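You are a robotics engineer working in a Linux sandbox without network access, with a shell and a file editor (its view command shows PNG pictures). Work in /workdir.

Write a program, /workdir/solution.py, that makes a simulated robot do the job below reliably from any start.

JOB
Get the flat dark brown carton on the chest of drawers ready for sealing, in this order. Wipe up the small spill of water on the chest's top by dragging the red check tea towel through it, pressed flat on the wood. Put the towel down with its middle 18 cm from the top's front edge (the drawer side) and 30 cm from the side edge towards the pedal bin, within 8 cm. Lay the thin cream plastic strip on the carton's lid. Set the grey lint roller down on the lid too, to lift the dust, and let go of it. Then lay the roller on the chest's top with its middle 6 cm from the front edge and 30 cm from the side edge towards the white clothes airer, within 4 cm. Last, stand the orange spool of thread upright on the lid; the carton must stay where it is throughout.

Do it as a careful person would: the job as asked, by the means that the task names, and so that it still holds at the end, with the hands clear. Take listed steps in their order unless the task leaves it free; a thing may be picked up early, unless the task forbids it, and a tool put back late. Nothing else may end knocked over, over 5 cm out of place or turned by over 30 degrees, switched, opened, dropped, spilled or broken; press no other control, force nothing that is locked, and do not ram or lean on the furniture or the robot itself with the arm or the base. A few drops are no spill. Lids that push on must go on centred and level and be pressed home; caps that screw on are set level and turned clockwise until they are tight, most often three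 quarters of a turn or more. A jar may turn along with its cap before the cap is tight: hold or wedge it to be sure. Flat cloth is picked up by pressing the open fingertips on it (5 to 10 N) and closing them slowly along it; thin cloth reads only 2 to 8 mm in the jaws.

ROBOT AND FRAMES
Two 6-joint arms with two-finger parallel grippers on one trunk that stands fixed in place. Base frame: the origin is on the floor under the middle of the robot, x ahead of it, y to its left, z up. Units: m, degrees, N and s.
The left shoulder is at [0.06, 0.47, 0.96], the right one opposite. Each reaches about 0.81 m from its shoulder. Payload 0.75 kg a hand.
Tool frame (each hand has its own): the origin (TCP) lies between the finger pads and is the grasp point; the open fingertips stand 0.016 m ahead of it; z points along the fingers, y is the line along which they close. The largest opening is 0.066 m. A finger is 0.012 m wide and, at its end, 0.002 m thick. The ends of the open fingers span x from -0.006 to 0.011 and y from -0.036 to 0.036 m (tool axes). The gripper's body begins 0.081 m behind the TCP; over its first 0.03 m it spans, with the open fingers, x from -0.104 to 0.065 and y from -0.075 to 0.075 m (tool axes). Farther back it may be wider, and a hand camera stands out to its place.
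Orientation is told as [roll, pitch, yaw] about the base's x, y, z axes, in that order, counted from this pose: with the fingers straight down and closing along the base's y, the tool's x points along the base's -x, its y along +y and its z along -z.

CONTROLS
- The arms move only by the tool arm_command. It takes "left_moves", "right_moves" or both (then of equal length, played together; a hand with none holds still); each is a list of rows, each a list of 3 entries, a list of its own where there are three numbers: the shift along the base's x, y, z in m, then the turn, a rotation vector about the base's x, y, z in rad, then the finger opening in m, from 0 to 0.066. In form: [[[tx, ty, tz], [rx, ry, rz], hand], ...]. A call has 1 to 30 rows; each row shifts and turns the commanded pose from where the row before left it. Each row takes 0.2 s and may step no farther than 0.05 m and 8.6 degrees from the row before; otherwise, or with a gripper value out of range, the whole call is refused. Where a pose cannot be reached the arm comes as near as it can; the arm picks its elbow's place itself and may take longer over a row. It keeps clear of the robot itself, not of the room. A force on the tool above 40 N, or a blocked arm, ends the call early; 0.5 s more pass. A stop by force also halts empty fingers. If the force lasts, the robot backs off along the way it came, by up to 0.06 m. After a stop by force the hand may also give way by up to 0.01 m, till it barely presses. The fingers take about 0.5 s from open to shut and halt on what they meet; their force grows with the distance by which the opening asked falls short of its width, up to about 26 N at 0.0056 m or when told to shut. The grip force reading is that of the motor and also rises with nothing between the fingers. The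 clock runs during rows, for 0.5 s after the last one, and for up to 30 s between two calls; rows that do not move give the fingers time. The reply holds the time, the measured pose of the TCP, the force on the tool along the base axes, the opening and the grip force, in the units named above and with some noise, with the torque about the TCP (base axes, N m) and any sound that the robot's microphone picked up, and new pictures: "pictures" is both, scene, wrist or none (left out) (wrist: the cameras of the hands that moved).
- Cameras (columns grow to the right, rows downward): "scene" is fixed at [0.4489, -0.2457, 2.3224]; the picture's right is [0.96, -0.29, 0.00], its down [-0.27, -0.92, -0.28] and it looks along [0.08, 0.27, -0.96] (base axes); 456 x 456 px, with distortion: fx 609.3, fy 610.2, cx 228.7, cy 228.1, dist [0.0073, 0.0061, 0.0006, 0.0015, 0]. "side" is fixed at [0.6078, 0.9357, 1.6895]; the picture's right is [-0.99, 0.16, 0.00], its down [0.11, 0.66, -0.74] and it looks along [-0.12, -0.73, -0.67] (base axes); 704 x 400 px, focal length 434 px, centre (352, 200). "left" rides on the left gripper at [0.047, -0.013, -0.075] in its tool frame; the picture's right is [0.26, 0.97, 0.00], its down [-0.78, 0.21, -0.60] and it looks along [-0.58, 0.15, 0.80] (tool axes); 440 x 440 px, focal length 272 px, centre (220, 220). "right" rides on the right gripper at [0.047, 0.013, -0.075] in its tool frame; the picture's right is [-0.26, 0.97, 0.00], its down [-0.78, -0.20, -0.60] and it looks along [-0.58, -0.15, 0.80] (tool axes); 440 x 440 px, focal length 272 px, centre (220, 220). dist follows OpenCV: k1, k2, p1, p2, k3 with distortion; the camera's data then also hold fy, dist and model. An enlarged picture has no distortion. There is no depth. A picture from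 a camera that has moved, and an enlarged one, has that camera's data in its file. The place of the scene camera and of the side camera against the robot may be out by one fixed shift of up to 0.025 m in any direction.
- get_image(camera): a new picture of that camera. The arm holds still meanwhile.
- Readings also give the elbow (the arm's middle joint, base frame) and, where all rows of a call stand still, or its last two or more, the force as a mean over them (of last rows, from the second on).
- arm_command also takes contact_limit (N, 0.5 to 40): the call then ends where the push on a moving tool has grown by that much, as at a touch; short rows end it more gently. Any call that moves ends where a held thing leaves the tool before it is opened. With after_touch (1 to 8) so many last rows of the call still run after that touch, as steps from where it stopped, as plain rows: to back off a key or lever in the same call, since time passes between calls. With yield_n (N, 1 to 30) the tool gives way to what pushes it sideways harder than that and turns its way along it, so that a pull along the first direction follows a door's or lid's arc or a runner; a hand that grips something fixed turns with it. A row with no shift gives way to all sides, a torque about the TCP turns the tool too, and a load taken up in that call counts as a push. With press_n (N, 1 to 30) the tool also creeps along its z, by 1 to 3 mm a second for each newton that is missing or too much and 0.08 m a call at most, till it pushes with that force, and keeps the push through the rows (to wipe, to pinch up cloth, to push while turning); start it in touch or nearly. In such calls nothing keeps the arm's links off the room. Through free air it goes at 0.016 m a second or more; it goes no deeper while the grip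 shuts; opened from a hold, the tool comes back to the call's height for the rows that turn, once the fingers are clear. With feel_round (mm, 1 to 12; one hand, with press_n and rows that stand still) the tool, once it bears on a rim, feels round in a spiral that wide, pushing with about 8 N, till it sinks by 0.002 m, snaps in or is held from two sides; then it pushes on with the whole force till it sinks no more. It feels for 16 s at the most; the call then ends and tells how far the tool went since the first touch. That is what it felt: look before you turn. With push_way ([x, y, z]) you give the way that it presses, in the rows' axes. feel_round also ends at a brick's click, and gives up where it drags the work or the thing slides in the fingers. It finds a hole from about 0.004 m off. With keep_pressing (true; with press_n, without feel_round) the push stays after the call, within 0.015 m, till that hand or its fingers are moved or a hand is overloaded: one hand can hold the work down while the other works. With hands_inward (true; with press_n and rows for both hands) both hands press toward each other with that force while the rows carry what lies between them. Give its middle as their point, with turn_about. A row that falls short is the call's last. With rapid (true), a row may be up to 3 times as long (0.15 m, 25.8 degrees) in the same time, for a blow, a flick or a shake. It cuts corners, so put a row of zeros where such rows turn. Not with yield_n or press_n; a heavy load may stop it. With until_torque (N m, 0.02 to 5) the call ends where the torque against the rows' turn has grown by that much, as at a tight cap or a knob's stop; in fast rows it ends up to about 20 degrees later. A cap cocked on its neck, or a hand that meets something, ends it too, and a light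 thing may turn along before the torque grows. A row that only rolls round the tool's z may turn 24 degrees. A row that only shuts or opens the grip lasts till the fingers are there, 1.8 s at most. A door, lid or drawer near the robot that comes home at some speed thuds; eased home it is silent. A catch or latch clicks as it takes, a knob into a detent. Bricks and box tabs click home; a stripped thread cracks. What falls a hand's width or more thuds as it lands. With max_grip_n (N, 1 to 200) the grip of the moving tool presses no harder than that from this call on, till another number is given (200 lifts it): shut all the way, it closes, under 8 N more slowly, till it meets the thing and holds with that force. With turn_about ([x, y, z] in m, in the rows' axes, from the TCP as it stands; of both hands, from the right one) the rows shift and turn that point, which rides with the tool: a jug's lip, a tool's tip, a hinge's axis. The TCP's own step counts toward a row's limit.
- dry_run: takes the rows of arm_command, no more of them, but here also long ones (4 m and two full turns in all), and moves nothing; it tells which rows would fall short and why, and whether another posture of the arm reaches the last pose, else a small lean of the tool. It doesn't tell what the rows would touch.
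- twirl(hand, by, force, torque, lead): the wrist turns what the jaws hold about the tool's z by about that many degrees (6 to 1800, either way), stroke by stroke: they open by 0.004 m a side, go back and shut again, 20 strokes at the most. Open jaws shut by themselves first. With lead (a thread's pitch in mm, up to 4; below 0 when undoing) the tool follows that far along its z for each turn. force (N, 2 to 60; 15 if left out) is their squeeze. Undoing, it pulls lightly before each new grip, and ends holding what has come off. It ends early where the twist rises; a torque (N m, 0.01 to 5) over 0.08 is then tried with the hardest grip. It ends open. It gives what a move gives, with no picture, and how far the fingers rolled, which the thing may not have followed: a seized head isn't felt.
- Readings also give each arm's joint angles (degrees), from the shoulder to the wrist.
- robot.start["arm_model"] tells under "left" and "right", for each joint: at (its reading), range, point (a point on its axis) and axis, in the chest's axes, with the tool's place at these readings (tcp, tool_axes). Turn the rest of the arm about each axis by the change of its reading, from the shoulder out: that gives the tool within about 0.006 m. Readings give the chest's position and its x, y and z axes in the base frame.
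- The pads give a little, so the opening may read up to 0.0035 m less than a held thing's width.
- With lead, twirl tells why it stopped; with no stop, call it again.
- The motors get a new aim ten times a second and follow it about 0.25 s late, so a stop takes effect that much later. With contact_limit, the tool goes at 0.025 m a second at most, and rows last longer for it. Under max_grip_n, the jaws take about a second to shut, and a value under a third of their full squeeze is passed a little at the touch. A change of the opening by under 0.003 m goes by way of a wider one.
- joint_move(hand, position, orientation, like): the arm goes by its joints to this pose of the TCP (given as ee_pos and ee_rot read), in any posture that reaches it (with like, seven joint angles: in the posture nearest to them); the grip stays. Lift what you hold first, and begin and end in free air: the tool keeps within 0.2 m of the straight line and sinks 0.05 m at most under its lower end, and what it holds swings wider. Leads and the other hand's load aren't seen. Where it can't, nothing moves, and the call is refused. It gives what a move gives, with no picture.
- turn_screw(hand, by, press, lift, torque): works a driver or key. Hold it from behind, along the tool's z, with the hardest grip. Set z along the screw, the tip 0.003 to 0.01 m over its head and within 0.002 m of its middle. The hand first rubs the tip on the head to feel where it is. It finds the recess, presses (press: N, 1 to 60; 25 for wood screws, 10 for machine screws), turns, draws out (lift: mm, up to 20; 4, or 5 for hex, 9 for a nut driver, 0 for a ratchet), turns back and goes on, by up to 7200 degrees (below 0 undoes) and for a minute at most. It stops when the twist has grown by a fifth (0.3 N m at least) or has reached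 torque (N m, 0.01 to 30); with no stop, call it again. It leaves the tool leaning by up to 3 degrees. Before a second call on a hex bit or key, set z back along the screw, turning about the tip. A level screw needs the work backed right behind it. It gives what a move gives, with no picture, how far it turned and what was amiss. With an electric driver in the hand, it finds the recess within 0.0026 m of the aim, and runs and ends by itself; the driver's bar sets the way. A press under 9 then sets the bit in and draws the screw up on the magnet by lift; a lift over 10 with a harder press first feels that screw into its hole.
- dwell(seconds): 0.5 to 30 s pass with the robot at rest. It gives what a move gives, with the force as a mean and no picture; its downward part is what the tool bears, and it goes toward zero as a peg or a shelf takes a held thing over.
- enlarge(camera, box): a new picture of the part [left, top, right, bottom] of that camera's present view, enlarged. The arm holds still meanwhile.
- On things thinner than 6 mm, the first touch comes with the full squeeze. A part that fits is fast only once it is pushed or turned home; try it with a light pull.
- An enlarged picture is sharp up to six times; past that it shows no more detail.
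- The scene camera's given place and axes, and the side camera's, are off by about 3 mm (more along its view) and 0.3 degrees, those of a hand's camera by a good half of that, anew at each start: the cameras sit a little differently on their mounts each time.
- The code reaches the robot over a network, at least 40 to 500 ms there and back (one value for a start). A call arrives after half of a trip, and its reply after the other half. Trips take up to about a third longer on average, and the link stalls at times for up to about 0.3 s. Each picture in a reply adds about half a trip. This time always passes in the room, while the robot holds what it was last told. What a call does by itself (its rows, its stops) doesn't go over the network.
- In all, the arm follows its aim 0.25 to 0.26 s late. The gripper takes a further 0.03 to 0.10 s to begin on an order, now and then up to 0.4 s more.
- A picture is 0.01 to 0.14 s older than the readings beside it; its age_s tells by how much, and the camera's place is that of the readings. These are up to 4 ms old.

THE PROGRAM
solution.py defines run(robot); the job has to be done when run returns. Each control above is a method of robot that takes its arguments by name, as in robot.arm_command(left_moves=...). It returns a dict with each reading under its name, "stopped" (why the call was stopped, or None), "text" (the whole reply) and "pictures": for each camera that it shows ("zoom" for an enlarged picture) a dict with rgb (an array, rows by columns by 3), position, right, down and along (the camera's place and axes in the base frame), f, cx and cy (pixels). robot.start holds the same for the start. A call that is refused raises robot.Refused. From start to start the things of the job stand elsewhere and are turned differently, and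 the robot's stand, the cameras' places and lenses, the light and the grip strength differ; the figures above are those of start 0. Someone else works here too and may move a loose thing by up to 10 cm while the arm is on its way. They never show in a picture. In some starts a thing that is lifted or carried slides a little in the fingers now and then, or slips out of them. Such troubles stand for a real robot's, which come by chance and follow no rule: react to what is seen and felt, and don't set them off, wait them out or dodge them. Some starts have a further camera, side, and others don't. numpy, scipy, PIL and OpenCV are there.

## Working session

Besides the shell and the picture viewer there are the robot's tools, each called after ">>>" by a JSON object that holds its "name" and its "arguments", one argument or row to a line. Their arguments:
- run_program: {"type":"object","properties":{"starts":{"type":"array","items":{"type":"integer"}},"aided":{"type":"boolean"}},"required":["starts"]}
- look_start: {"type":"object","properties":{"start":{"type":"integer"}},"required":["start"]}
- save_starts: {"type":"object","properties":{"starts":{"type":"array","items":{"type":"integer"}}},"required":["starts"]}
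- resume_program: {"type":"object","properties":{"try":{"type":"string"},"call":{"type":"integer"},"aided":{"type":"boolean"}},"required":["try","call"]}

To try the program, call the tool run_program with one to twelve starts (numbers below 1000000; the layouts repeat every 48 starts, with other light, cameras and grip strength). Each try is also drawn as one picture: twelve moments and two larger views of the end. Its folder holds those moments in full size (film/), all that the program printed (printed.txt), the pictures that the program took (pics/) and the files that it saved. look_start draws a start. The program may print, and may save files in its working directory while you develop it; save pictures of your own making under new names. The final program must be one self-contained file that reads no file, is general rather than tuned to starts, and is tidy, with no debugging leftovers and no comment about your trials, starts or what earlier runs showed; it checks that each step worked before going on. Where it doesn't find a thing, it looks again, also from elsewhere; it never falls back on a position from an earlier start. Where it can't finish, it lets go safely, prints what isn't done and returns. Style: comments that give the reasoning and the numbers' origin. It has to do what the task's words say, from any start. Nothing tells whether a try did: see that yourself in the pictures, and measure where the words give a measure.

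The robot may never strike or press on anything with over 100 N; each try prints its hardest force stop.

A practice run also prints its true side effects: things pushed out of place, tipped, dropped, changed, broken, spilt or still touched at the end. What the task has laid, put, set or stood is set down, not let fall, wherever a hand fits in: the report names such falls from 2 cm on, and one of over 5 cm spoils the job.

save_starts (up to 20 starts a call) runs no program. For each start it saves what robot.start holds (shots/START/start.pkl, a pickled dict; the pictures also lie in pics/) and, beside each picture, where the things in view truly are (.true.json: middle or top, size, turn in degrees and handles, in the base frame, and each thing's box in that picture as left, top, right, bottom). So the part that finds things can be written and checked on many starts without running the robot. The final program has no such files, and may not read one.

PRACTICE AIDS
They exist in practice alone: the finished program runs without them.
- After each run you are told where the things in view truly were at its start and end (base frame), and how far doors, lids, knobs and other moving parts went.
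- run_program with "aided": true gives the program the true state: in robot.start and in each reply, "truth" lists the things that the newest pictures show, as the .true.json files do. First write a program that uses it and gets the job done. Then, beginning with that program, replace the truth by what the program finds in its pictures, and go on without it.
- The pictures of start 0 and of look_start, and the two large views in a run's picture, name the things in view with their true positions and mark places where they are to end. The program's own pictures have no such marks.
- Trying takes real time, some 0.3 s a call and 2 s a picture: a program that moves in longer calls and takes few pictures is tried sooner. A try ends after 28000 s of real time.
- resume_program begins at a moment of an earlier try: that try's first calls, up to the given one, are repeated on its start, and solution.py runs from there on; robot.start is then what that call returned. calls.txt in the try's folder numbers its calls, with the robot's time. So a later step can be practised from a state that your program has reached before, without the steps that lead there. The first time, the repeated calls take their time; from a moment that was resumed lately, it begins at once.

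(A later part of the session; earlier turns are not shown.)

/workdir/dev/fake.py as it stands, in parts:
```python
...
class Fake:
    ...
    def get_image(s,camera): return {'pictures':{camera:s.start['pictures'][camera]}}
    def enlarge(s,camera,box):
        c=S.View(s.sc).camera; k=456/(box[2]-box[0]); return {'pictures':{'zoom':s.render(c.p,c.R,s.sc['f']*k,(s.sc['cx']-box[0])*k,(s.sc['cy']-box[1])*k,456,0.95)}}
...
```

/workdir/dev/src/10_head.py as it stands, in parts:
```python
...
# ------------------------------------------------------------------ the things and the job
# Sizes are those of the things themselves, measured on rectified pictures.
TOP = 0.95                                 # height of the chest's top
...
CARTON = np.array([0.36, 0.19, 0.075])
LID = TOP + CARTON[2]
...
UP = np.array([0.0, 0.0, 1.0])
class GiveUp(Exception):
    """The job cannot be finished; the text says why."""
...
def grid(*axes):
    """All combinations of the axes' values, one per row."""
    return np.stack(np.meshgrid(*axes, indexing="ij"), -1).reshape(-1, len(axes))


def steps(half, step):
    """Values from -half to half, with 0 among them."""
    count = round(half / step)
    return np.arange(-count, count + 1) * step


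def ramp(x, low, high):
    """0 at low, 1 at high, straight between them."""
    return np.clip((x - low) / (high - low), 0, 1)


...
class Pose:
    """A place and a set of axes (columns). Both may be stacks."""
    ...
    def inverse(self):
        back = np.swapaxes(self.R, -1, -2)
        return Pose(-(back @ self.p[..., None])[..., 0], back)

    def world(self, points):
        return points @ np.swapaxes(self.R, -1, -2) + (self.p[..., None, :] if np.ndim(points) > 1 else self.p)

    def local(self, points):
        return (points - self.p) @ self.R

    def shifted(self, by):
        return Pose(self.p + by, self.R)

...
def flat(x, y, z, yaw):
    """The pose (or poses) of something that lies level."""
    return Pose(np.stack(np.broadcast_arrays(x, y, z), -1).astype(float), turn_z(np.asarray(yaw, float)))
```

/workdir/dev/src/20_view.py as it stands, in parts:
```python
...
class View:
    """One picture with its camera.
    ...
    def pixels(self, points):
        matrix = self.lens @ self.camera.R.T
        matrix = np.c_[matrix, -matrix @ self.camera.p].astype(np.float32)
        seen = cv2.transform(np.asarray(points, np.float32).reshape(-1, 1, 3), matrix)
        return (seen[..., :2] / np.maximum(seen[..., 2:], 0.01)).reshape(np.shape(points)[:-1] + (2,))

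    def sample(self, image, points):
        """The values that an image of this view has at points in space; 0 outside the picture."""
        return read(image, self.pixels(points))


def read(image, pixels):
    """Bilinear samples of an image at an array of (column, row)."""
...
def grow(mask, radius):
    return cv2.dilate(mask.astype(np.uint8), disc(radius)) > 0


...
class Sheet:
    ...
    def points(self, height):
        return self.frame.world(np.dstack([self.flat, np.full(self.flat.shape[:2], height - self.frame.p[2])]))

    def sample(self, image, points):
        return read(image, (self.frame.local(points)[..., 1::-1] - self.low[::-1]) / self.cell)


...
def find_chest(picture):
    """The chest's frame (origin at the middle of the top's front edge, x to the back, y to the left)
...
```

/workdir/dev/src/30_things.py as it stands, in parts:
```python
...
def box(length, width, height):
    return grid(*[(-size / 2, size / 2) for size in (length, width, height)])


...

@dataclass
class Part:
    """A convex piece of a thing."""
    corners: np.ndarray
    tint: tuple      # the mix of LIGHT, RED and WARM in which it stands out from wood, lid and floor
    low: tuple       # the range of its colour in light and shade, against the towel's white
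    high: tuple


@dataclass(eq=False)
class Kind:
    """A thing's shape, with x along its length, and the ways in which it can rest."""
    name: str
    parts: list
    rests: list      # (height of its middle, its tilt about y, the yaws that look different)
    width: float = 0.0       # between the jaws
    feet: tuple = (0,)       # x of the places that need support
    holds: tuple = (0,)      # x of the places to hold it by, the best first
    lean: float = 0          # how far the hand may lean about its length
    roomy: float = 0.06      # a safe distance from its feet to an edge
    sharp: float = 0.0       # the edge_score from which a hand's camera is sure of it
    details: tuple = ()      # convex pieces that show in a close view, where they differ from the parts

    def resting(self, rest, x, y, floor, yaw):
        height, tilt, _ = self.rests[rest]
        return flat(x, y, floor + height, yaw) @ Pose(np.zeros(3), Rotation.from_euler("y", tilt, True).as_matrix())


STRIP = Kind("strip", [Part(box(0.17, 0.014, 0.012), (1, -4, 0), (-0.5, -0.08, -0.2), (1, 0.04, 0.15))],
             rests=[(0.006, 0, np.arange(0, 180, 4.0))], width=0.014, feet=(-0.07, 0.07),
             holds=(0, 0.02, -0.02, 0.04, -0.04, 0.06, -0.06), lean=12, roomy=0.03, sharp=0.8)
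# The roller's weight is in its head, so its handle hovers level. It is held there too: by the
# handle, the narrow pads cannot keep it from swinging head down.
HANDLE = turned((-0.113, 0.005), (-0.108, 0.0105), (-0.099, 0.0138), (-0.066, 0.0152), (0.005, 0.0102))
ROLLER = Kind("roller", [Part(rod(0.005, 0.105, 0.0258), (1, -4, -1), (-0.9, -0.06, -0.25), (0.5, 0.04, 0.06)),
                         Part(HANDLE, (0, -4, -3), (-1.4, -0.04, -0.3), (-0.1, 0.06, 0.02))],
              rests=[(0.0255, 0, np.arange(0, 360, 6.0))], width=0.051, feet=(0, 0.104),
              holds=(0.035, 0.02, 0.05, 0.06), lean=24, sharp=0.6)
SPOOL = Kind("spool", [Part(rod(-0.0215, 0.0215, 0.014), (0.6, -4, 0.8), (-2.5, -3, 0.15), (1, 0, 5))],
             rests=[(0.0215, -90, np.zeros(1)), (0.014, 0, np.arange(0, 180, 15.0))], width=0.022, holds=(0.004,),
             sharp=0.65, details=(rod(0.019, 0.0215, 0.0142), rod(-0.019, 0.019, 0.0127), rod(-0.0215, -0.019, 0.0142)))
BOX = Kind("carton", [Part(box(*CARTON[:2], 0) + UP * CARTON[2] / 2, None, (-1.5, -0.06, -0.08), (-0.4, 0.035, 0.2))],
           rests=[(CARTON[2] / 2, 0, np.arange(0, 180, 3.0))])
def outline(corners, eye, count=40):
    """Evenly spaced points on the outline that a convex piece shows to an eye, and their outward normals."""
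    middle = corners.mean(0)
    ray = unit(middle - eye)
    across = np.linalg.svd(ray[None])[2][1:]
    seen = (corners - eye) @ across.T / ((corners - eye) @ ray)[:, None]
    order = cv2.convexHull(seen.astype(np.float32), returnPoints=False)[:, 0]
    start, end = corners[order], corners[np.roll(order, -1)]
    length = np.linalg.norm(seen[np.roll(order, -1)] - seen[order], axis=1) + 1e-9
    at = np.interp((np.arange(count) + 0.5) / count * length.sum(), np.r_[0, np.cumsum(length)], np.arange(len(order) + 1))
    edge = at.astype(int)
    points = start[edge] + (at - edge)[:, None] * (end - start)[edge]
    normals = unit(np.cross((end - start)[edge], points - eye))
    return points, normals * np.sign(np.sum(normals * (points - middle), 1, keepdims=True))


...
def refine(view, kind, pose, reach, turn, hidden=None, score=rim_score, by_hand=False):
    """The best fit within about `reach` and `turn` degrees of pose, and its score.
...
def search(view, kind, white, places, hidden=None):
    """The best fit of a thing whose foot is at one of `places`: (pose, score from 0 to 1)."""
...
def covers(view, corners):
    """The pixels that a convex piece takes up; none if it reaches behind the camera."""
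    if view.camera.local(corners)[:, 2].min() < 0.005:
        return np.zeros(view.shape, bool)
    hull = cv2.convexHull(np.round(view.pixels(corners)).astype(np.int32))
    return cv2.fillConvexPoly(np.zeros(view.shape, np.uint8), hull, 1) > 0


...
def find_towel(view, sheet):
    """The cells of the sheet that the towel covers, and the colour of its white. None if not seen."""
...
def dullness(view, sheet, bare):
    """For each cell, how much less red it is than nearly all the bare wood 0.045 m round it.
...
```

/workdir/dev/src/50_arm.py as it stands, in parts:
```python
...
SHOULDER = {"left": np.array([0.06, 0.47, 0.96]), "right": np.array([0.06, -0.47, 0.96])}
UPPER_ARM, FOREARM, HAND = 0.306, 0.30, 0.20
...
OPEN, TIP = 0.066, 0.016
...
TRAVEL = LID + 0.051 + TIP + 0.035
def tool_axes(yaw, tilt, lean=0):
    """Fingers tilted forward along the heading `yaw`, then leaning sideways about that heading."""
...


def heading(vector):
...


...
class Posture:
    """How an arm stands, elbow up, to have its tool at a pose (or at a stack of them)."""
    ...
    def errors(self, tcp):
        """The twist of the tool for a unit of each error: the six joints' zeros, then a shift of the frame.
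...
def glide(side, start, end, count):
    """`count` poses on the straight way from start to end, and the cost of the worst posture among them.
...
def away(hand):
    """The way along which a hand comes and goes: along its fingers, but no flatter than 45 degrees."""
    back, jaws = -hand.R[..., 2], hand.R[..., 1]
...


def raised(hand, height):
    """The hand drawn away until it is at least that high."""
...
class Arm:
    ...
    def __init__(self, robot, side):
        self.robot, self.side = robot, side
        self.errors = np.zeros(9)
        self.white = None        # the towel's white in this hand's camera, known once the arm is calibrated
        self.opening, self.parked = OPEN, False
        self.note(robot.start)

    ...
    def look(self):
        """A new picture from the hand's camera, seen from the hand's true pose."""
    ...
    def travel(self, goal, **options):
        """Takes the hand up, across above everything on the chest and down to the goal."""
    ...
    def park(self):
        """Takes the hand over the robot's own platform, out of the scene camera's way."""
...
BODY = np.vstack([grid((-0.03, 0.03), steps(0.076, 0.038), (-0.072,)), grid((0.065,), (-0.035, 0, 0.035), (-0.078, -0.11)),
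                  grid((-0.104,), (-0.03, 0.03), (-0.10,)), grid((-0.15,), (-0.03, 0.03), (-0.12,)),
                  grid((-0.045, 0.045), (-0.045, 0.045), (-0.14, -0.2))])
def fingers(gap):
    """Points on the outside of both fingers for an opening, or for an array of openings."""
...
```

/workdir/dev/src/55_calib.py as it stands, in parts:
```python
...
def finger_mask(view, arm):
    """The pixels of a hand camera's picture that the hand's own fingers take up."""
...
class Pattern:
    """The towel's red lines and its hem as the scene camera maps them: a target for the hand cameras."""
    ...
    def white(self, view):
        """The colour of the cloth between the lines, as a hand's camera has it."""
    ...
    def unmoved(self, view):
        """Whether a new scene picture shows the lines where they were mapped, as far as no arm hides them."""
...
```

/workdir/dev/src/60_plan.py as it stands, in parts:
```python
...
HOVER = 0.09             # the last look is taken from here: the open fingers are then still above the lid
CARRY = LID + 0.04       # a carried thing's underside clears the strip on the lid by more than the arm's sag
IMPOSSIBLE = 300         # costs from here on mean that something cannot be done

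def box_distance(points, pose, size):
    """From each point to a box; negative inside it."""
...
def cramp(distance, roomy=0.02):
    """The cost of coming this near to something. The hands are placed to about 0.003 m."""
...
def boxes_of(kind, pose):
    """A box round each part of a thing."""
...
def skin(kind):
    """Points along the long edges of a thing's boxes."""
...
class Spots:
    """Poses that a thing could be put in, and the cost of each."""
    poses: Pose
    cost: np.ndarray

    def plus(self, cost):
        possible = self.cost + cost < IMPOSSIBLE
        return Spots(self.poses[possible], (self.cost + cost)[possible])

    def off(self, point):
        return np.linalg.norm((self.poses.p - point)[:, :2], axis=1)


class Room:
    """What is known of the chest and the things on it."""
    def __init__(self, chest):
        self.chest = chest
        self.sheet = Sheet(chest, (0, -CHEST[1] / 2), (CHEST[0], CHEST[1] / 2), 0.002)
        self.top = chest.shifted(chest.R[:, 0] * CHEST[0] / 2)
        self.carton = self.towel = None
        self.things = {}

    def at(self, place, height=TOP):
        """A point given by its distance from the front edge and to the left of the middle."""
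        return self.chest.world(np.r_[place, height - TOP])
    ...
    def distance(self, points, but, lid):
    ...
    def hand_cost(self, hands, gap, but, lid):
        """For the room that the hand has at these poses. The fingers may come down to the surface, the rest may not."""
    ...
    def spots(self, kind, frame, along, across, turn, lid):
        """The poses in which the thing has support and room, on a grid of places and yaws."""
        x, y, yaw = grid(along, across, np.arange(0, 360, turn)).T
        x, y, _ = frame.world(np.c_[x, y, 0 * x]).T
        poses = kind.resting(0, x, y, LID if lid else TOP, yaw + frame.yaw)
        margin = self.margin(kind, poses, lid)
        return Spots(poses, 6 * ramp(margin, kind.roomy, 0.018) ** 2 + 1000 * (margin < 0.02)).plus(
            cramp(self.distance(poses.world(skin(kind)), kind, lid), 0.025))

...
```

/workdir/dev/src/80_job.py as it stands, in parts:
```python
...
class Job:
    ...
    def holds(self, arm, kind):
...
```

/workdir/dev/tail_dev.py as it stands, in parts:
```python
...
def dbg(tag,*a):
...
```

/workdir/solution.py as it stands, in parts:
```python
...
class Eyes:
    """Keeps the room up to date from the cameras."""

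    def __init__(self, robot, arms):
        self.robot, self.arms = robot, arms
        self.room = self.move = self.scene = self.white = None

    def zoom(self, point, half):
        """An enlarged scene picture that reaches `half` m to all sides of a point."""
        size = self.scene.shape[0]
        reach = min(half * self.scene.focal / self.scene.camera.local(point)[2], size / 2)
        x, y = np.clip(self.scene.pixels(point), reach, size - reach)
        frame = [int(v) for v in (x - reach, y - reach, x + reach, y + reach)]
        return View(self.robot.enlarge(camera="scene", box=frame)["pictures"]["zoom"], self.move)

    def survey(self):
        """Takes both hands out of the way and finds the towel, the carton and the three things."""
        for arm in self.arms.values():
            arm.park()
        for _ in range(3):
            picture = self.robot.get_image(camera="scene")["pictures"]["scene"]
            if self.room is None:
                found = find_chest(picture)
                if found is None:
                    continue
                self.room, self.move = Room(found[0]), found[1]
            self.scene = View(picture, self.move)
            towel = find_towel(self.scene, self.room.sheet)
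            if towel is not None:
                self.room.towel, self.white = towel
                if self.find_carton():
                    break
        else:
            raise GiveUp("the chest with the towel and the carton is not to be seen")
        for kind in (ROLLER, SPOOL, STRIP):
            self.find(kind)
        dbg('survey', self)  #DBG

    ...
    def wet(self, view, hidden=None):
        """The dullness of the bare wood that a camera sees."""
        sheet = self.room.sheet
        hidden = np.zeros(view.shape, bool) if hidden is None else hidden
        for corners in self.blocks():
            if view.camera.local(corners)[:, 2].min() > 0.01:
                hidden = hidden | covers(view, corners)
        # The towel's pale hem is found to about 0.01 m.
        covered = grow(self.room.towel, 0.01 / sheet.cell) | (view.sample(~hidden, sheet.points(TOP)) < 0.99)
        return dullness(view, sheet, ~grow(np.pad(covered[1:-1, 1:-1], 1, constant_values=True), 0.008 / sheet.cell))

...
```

```bash
cd /workdir/dev; sed -i 's|    seen = (corners - eye) @ across.T / ((corners - eye) @ ray)\[:, None\]|    seen = (corners - eye) @ across.T / np.maximum((corners - eye) @ ray, 0.002)[:, None]|' src/30_things.py; python - <<'EOF'
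f='src/60_plan.py'; t=open(f).read()
t=t.replace('''CARRY = LID + 0.04       # a carried thing's underside clears the strip on the lid by more than the arm's sag
''','''CARRY = 0.04             # a carried thing clears the lid, and the strip on it, by more than the arm's sag
''')
t=t.replace('''    poses: Pose
    cost: np.ndarray

    def plus(self, cost):
        possible = self.cost + cost < IMPOSSIBLE
        return Spots(self.poses[possible], (self.cost + cost)[possible])
''','''    poses: Pose
    cost: np.ndarray
    on_lid: bool

    def plus(self, cost):
        possible = self.cost + cost < IMPOSSIBLE
        return Spots(self.poses[possible], (self.cost + cost)[possible], self.on_lid)
''')
t=t.replace('''        self.things = {}

''','''        self.things = {}
        self.sides = []          # of the arms that are calibrated

''')
t=t.replace("1000 * (margin < 0.02)).plus(","1000 * (margin < 0.02), lid).plus(")
a=t.index('@dataclass\nclass Plan:')
t=t[:a]+'''@dataclass
class Plan:
    side: str
    grip: Pose        # of the hand in the thing's axes
    gap: float        # of the open jaws
    height: float     # at which the thing's underside is carried
    target: Pose
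    cost: float


def lifted(hands, things, kind, height):
    """The hands raised straight up until the undersides of the things that they hold are at that height."""
    return hands.shifted((height - things.world(skin(kind))[..., 2].min(-1))[..., None] * UP)


def carrying_height(*on_lid):
    """No higher than the ends of the way call for, so that a thing that slips does not fall far."""
    return (LID if any(on_lid) else TOP) + CARRY


def grips(kind, thing, coarse=False):
    """The ways to close across a thing that rests like this: the hand in the thing's axes, its opening, a cost."""
    upright = thing.R[2, 0] > 0.7
    yaws = np.arange(0, 360, 15) if upright else thing.yaw + np.array([0, 180])
    leans = kind.lean * steps(1, 1 if coarse or not kind.lean else 1 / 3)
    gaps = np.minimum(kind.width + np.array([0.04, 0.028, 0.02, 0.014]), OPEN)
    tilts = np.arange(-50, 71, 10 if coarse or upright else 5)
    yaw, tilt, lean, hold, gap = grid(yaws, tilts, np.unique(leans), kind.holds[:1 if coarse else None], np.unique(gaps)).T
    hands = Pose(thing.world(np.outer(hold, (1, 0, 0))), tool_axes(yaw, tilt, lean))
    # On a low thing the fingertips reach the surface before the thing is level with the grasp point.
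    floor = thing.world(skin(kind))[:, 2].min()
    hands = raised(hands, hands.p[:, 2] + floor + 0.001 - hands.world(fingers(gap))[..., 2].min(-1))
    own = np.min([box_distance(hands.world(BODY), *b).min(-1) for b in boxes_of(kind, thing)], 0)
    cost = ((tilt / 35) ** 2 + 2 * (lean / max(kind.lean, 1)) ** 2 + ((hold - kind.holds[0]) / 0.04) ** 2
            + 2.5 * ((gaps[0] - gap) / 0.026) ** 2 + cramp(own - 0.004))
    return thing.inverse() @ hands[cost < IMPOSSIBLE], gap[cost < IMPOSSIBLE], cost[cost < IMPOSSIBLE]


def holding_cost(room, kind, side, things, grip, gap, height):
    """For coming down to things with a grip, or setting them down: the worst posture and the least room."""
    hands = things @ grip
    stations = (hands, 1), (lifted(hands, things, kind, height), 0.8), (raised(hands, TRAVEL), 0.4)
    cost = np.max([Posture(side, station).cost() * weight for station, weight in stations], 0)
    able = cost < IMPOSSIBLE
    if able.any():
        hands, gap, lid = hands[able], np.broadcast_to(gap, able.shape)[able], np.all(room.on_lid(things))
        ways = 0 * UP, 0.025 * UP, 0.03 * away(hands), 0.06 * away(hands)
        cost[able] += np.max([room.hand_cost(hands.shifted(way), gap, kind, lid) for way in ways], 0)
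    return cost


def with_sequel(room, kind, spots, later, otherwise):
    """The spots, each with the added cost of the best move from there to one of the later spots.

    Where there is no such move, `otherwise` is added.
    """
    grip, gap, cost = grips(kind, kind.resting(0, 0, 0, TOP, 0), coarse=True)
    height = carrying_height(spots.on_lid, later.on_lid)
    onward = np.full(len(spots.cost), float(otherwise))
    for side in room.sides if len(later.cost) else ():
        ends = holding_cost(room, kind, side, later.poses[:, None], grip, gap, height) + later.cost[:, None]
        end = ends.min(0) + cost
        best = np.argsort(end)[:min(24, np.sum(end < IMPOSSIBLE))]
        if len(best) and len(onward):
            starts = holding_cost(room, kind, side, spots.poses[:, None], grip[best], gap[best], height)
            onward = np.minimum(onward, np.min(starts + end[best], 1))
    return spots.plus(onward)


def plan_move(room, kind, spots):
    """The cheapest way for one hand to take the thing to one of the spots; None if there is none."""
    thing, targets = room.things[kind], spots.poses
    height = carrying_height(room.on_lid(thing), spots.on_lid)
    all_grips, all_gaps, grip_cost = grips(kind, thing)
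    plans = []
    for side in room.sides if len(spots.cost) else ():
        pick = grip_cost + holding_cost(room, kind, side, thing, all_grips, all_gaps, height)
        able = np.argsort(pick)[:min(1000, np.sum(pick < IMPOSSIBLE))]
        if not len(able):
            continue
        grip, gap, pick = all_grips[able], all_gaps[able], pick[able]
        # All pairs of grip and spot are first ranked by the reach alone, which is quick.
        reach = np.linalg.norm(targets.world(grip.p - HAND * grip.R[..., 2]) + CARRY * UP - SHOULDER[side], axis=-1)
        too_flat = targets.R[:, 2] @ grip.R[..., 2].T > -0.3
        rough = spots.cost[:, None] + pick + 8 * ramp(reach, 0.5, 0.596) ** 3 + 1000 * ((reach > 0.6) | too_flat)
        t, g = np.unravel_index(np.argsort(rough, axis=None)[:min(6000, np.sum(rough < IMPOSSIBLE))], rough.shape)
        cost = spots.cost[t] + pick[g] + holding_cost(room, kind, side, targets[t], grip[g], gap[g], height)
        for k in np.argsort(cost)[:min(40, np.sum(cost < IMPOSSIBLE))]:
            start, end = (lifted(pose @ grip[g[k]], pose, kind, height) for pose in (thing, targets[t[k]]))
            way, strain = glide(side, start, end, 24)
            load = (way @ grip[g[k]].inverse()).world(skin(kind))
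            near = room.distance(np.concatenate([load, way.world(BODY), way.world(fingers(kind.width))], 1), kind, False)
            plans.append(Plan(side, grip[g[k]], gap[g[k]], height, targets[t[k]], cost[k] + 0.6 * strain + cramp(near.min()) / 2))
    return min((plan for plan in plans if plan.cost < IMPOSSIBLE), key=lambda plan: plan.cost, default=None)


def plan_drag(room, places, turns):
    """A cost, a hand and its poses for pressing on the towel at these places while turning by these angles."""
    ways = []
    yaws, tilts = np.arange(0, 360, 10), np.arange(0, 60, 5)
    for side in room.sides:
        costs, stations = [], []
        for place, turn in zip(places, turns):
            yaw, tilt = grid(yaws + turn, tilts).T
            hands = Pose(np.tile(room.at(place), (len(yaw), 1)), tool_axes(yaw, tilt))
            hands = hands.shifted((TOP - hands.world(fingers(0.0))[..., 2].min(-1))[:, None] * UP)
            cost = (np.maximum(Posture(side, hands).cost(), 0.4 * Posture(side, raised(hands, TRAVEL)).cost()) + (tilt / 35) ** 2
                    + room.hand_cost(hands, 0.0 if stations else OPEN, None, False)).reshape(len(yaws), -1)
            costs.append(cost.min(1))
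            stations.append(hands[np.arange(len(yaws)) * len(tilts) + cost.argmin(1)])
        cost = np.max(costs, 0) + np.mean(costs, 0)
        ways.append((cost.min(), side, [station[cost.argmin()] for station in stations]))
    return min(ways, key=lambda way: way[0])


def plan_look(side, point, turn=0, liked=0):
    """A pose above everything from which the hand's camera sees the point, as near and steeply as the arm allows.

    The camera looks 37 degrees further ahead than the fingers point, and sees as far to either side.
    `turn` and the `liked` tilt vary the posture.
    """
    x, y, z, tilt = grid(np.arange(0.2, 0.6, 0.02), steps(0.8, 0.02), (TRAVEL, TRAVEL + 0.04), liked + np.arange(0, 35, 5)).T
    sight = point - np.c_[x, y, z + 0.075]
    slant = np.degrees(np.arctan2(np.linalg.norm(sight[:, :2], axis=1), -sight[:, 2]))
    out = heading(np.c_[x, y] - SHOULDER[side][:2])
    hands = Pose(np.c_[x, y, z], tool_axes(heading(sight) + turn, tilt))
    aside = (heading(sight) - out + 180) % 360 - 180
    cost = (Posture(side, hands).cost() + ((slant - 22 - tilt) / 12) ** 2 + (slant / 25) ** 2 + ((tilt - liked) / 25) ** 2
            + (aside / 90) ** 2 + 1000 * (x > point[0]))
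    return hands[np.argmin(cost)]

'''
open(f,'w').write(t)
EOF
cat > src/70_eyes.py <<'EOF'

# ------------------------------------------------------------------ looking
# Each arm's errors are its six joints' zeros and the shift of the frame, which both arms share.
ERRORS = {"left": np.r_[0:6, 12:15], "right": np.r_[6:15]}


class Eyes:
    """Keeps the room up to date from the cameras."""

    def __init__(self, robot, arms):
        self.robot, self.arms = robot, arms
        self.room = self.move = self.scene = self.white = None
        # The normal equations for the arms' errors; they begin as the prior, 1 for each.
        self.normal, self.total = np.eye(15), np.zeros(15)

    def overview(self):
        return View(self.robot.get_image(camera="scene")["pictures"]["scene"], self.move)

    def zoom(self, point, half):
        """An enlarged scene picture that reaches `half` m to all sides of a point."""
        size = self.scene.shape[0]
        reach = min(half * self.scene.focal / self.scene.camera.local(point)[2], size / 2)
        x, y = np.clip(self.scene.pixels(point), reach, size - reach)
        frame = [int(v) for v in (x - reach, y - reach, x + reach, y + reach)]
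        return View(self.robot.enlarge(camera="scene", box=frame)["pictures"]["zoom"], self.move)

    def survey(self):
        """Takes both hands out of the way and finds the towel, the carton and the three things."""
        for arm in self.arms.values():
            arm.park()
        for _ in range(3):
            picture = self.robot.get_image(camera="scene")["pictures"]["scene"]
            if self.room is None:
                found = find_chest(picture)
                if found is None:
                    continue
                self.room, self.move = Room(found[0]), found[1]
            self.scene = View(picture, self.move)
            towel = find_towel(self.scene, self.room.sheet)
            if towel is not None:
                self.room.towel, self.white = towel
                if self.find_carton():
                    break
        else:
            raise GiveUp("the chest with the towel and the carton is not to be seen")
        for kind in (ROLLER, SPOOL, STRIP):
            self.find(kind)
        dbg('survey', self)  #DBG

    def find_carton(self):
        room = self.room
        pose, score = (None, 0) if room.carton is None else refine(self.scene, BOX, room.carton, 0.006, 1)
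        if score < 0.5:
            pose, score = search(self.scene, BOX, self.white, room.sheet.points(TOP)[::4, ::4].reshape(-1, 3))
        if score > 0.25:
            room.carton = pose
        return score > 0.25

    def places(self):
        """Points 0.004 m apart on the lid and on the rest of the top."""
        places = self.room.sheet.points(TOP)[::2, ::2].reshape(-1, 3)
        on_lid = np.all(np.abs(self.room.carton.local(places)[:, :2]) < CARTON[:2] / 2, 1)
        return places + np.outer(on_lid, UP * CARTON[2])

    def hiding(self, view, kind, on_lid):
        """The pixels in which a thing cannot show: those of the other things and, if it is lower, of the lid."""
        pieces = [pose.world(part.corners) for other, pose in self.room.things.items()
                  if other is not kind for part in other.parts]
        if not on_lid:
            pieces.append(self.room.carton.world(BOX.parts[0].corners))
        return np.any([covers(view, piece) for piece in pieces] + [np.zeros(view.shape, bool)], 0)

    def seek(self, view, kind, white, places, hidden=False):
        """The likeliest pose of the thing at these places, and its score."""
        on_lid = places[:, 2] > LID - 0.01
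        return max((search(view, kind, white, places[on_lid == lid], hidden | self.hiding(view, kind, lid))
                    for lid in (False, True)), key=lambda fit: fit[1])

    def find(self, kind):
        """Looks for the thing where it should be, then everywhere. Each likely pose is put to the test of a close-up."""
        room, last = self.room, self.room.things.pop(kind, None)
        places = self.places()

        def near(pose):
            return np.linalg.norm((places - pose.p)[:, :2], axis=1) < 0.025

        # The towel's own stripes pass for a pale thing, so on the towel is the last place to look.
        cloth = (room.sheet.sample(grow(room.towel, 1), places) > 0.5) & (places[:, 2] < LID - 0.01)
        untried = np.ones(len(places), bool)
        for among in ([near(last)] if last else []) + [~cloth, ~cloth, ~cloth, cloth]:
            guess, score = self.seek(self.scene, kind, self.white, places[among & untried])
            if score < 0.1:
                continue
            view = self.zoom(guess.p, 0.07 if kind is SPOOL else 0.15)
            pose, score = self.seek(view, kind, self.white, places[near(guess)])
            if score > 0.15:
                pose, sharp = refine(view, kind, pose, 0.003, 1, self.hiding(view, kind, room.on_lid(pose)), edge_score)
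                dbg('find', self, kind, pose, score, sharp)  #DBG
                if sharp > kind.sharp:
                    room.things[kind] = pose
                    return
            if not (last and among is near(last)):
                untried &= ~near(guess)

    def find_by_hand(self, arm, kind):
        """Searches a new picture of the hand's camera for the thing. Tells whether it is there."""
        view = arm.look()
        hidden = finger_mask(view, arm)
        pose, score = self.seek(view, kind, arm.white, self.places(), hidden)
        if score > 0.1:
            pose, sharp = refine(view, kind, pose, 0.003, 1, hidden | self.hiding(view, kind, self.room.on_lid(pose)), edge_score, True)
            dbg('find', self, kind, pose, score, sharp)  #DBG
            if sharp > kind.sharp:
                self.room.things[kind] = pose
        return kind in self.room.things

    def blocked(self, view):
        """The pixels in which the carton and the things hide the top."""
        return self.hiding(view, None, False) | covers(view, self.room.carton.world(box(*CARTON)))

    def towel_middle(self):
        return self.room.sheet.flat[self.room.towel].mean(0)

    def wet(self, view, hidden=False):
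        """The dullness of the bare wood that a camera sees."""
        sheet = self.room.sheet
        # The towel's pale hem is found to about 0.01 m.
        covered = grow(self.room.towel, 0.01 / sheet.cell) | (view.sample(~(hidden | self.blocked(view)), sheet.points(TOP)) < 0.99)
        return dullness(view, sheet, ~grow(np.pad(covered[1:-1, 1:-1], 1, constant_values=True), 0.008 / sheet.cell))

    def calibrate(self, arm):
        """Lets the hand look at the towel from three postures. False if the towel is no longer as mapped."""
        room = self.room
        middle = room.at(self.towel_middle())
        pattern = Pattern(self.zoom(middle, 0.3), room.sheet, room.towel)
        for turn, tilt in ((-15, 0), (0, 30), (15, 10)):
            arm.travel(plan_look(arm.side, middle, turn, tilt))
            view = arm.look()
            if not pattern.unmoved(self.overview()):
                return False
            twist, weight, match = pattern.sight(arm, view, finger_mask(view, arm) | self.blocked(view))
            dbg('sight', arm, twist, match)  #DBG
            # A good fit correlates by 0.7 to 0.99. Sag and play, which no constant error of a
            # joint explains, add some 0.3 degrees and 0.0015 m to its uncertainty.
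            if match > 0.6:
                play = np.diag(np.r_[[np.radians(0.3)] * 3, [0.0015] * 3] ** 2)
                weight = np.linalg.inv(np.linalg.inv(weight + np.eye(6)) + play)
                J = np.zeros((6, 15))
                J[:, ERRORS[arm.side]] = Posture(arm.side, arm.reading).errors(arm.reading.p)
                self.normal += J.T @ weight @ J
                self.total += J.T @ weight @ twist
                for each in self.arms.values():
                    each.errors = np.linalg.solve(self.normal, self.total)[ERRORS[each.side]]
                arm.white = pattern.white(arm.look())
        dbg('calibrated', arm)  #DBG
        return True
EOF
```

```text
(no output)
```

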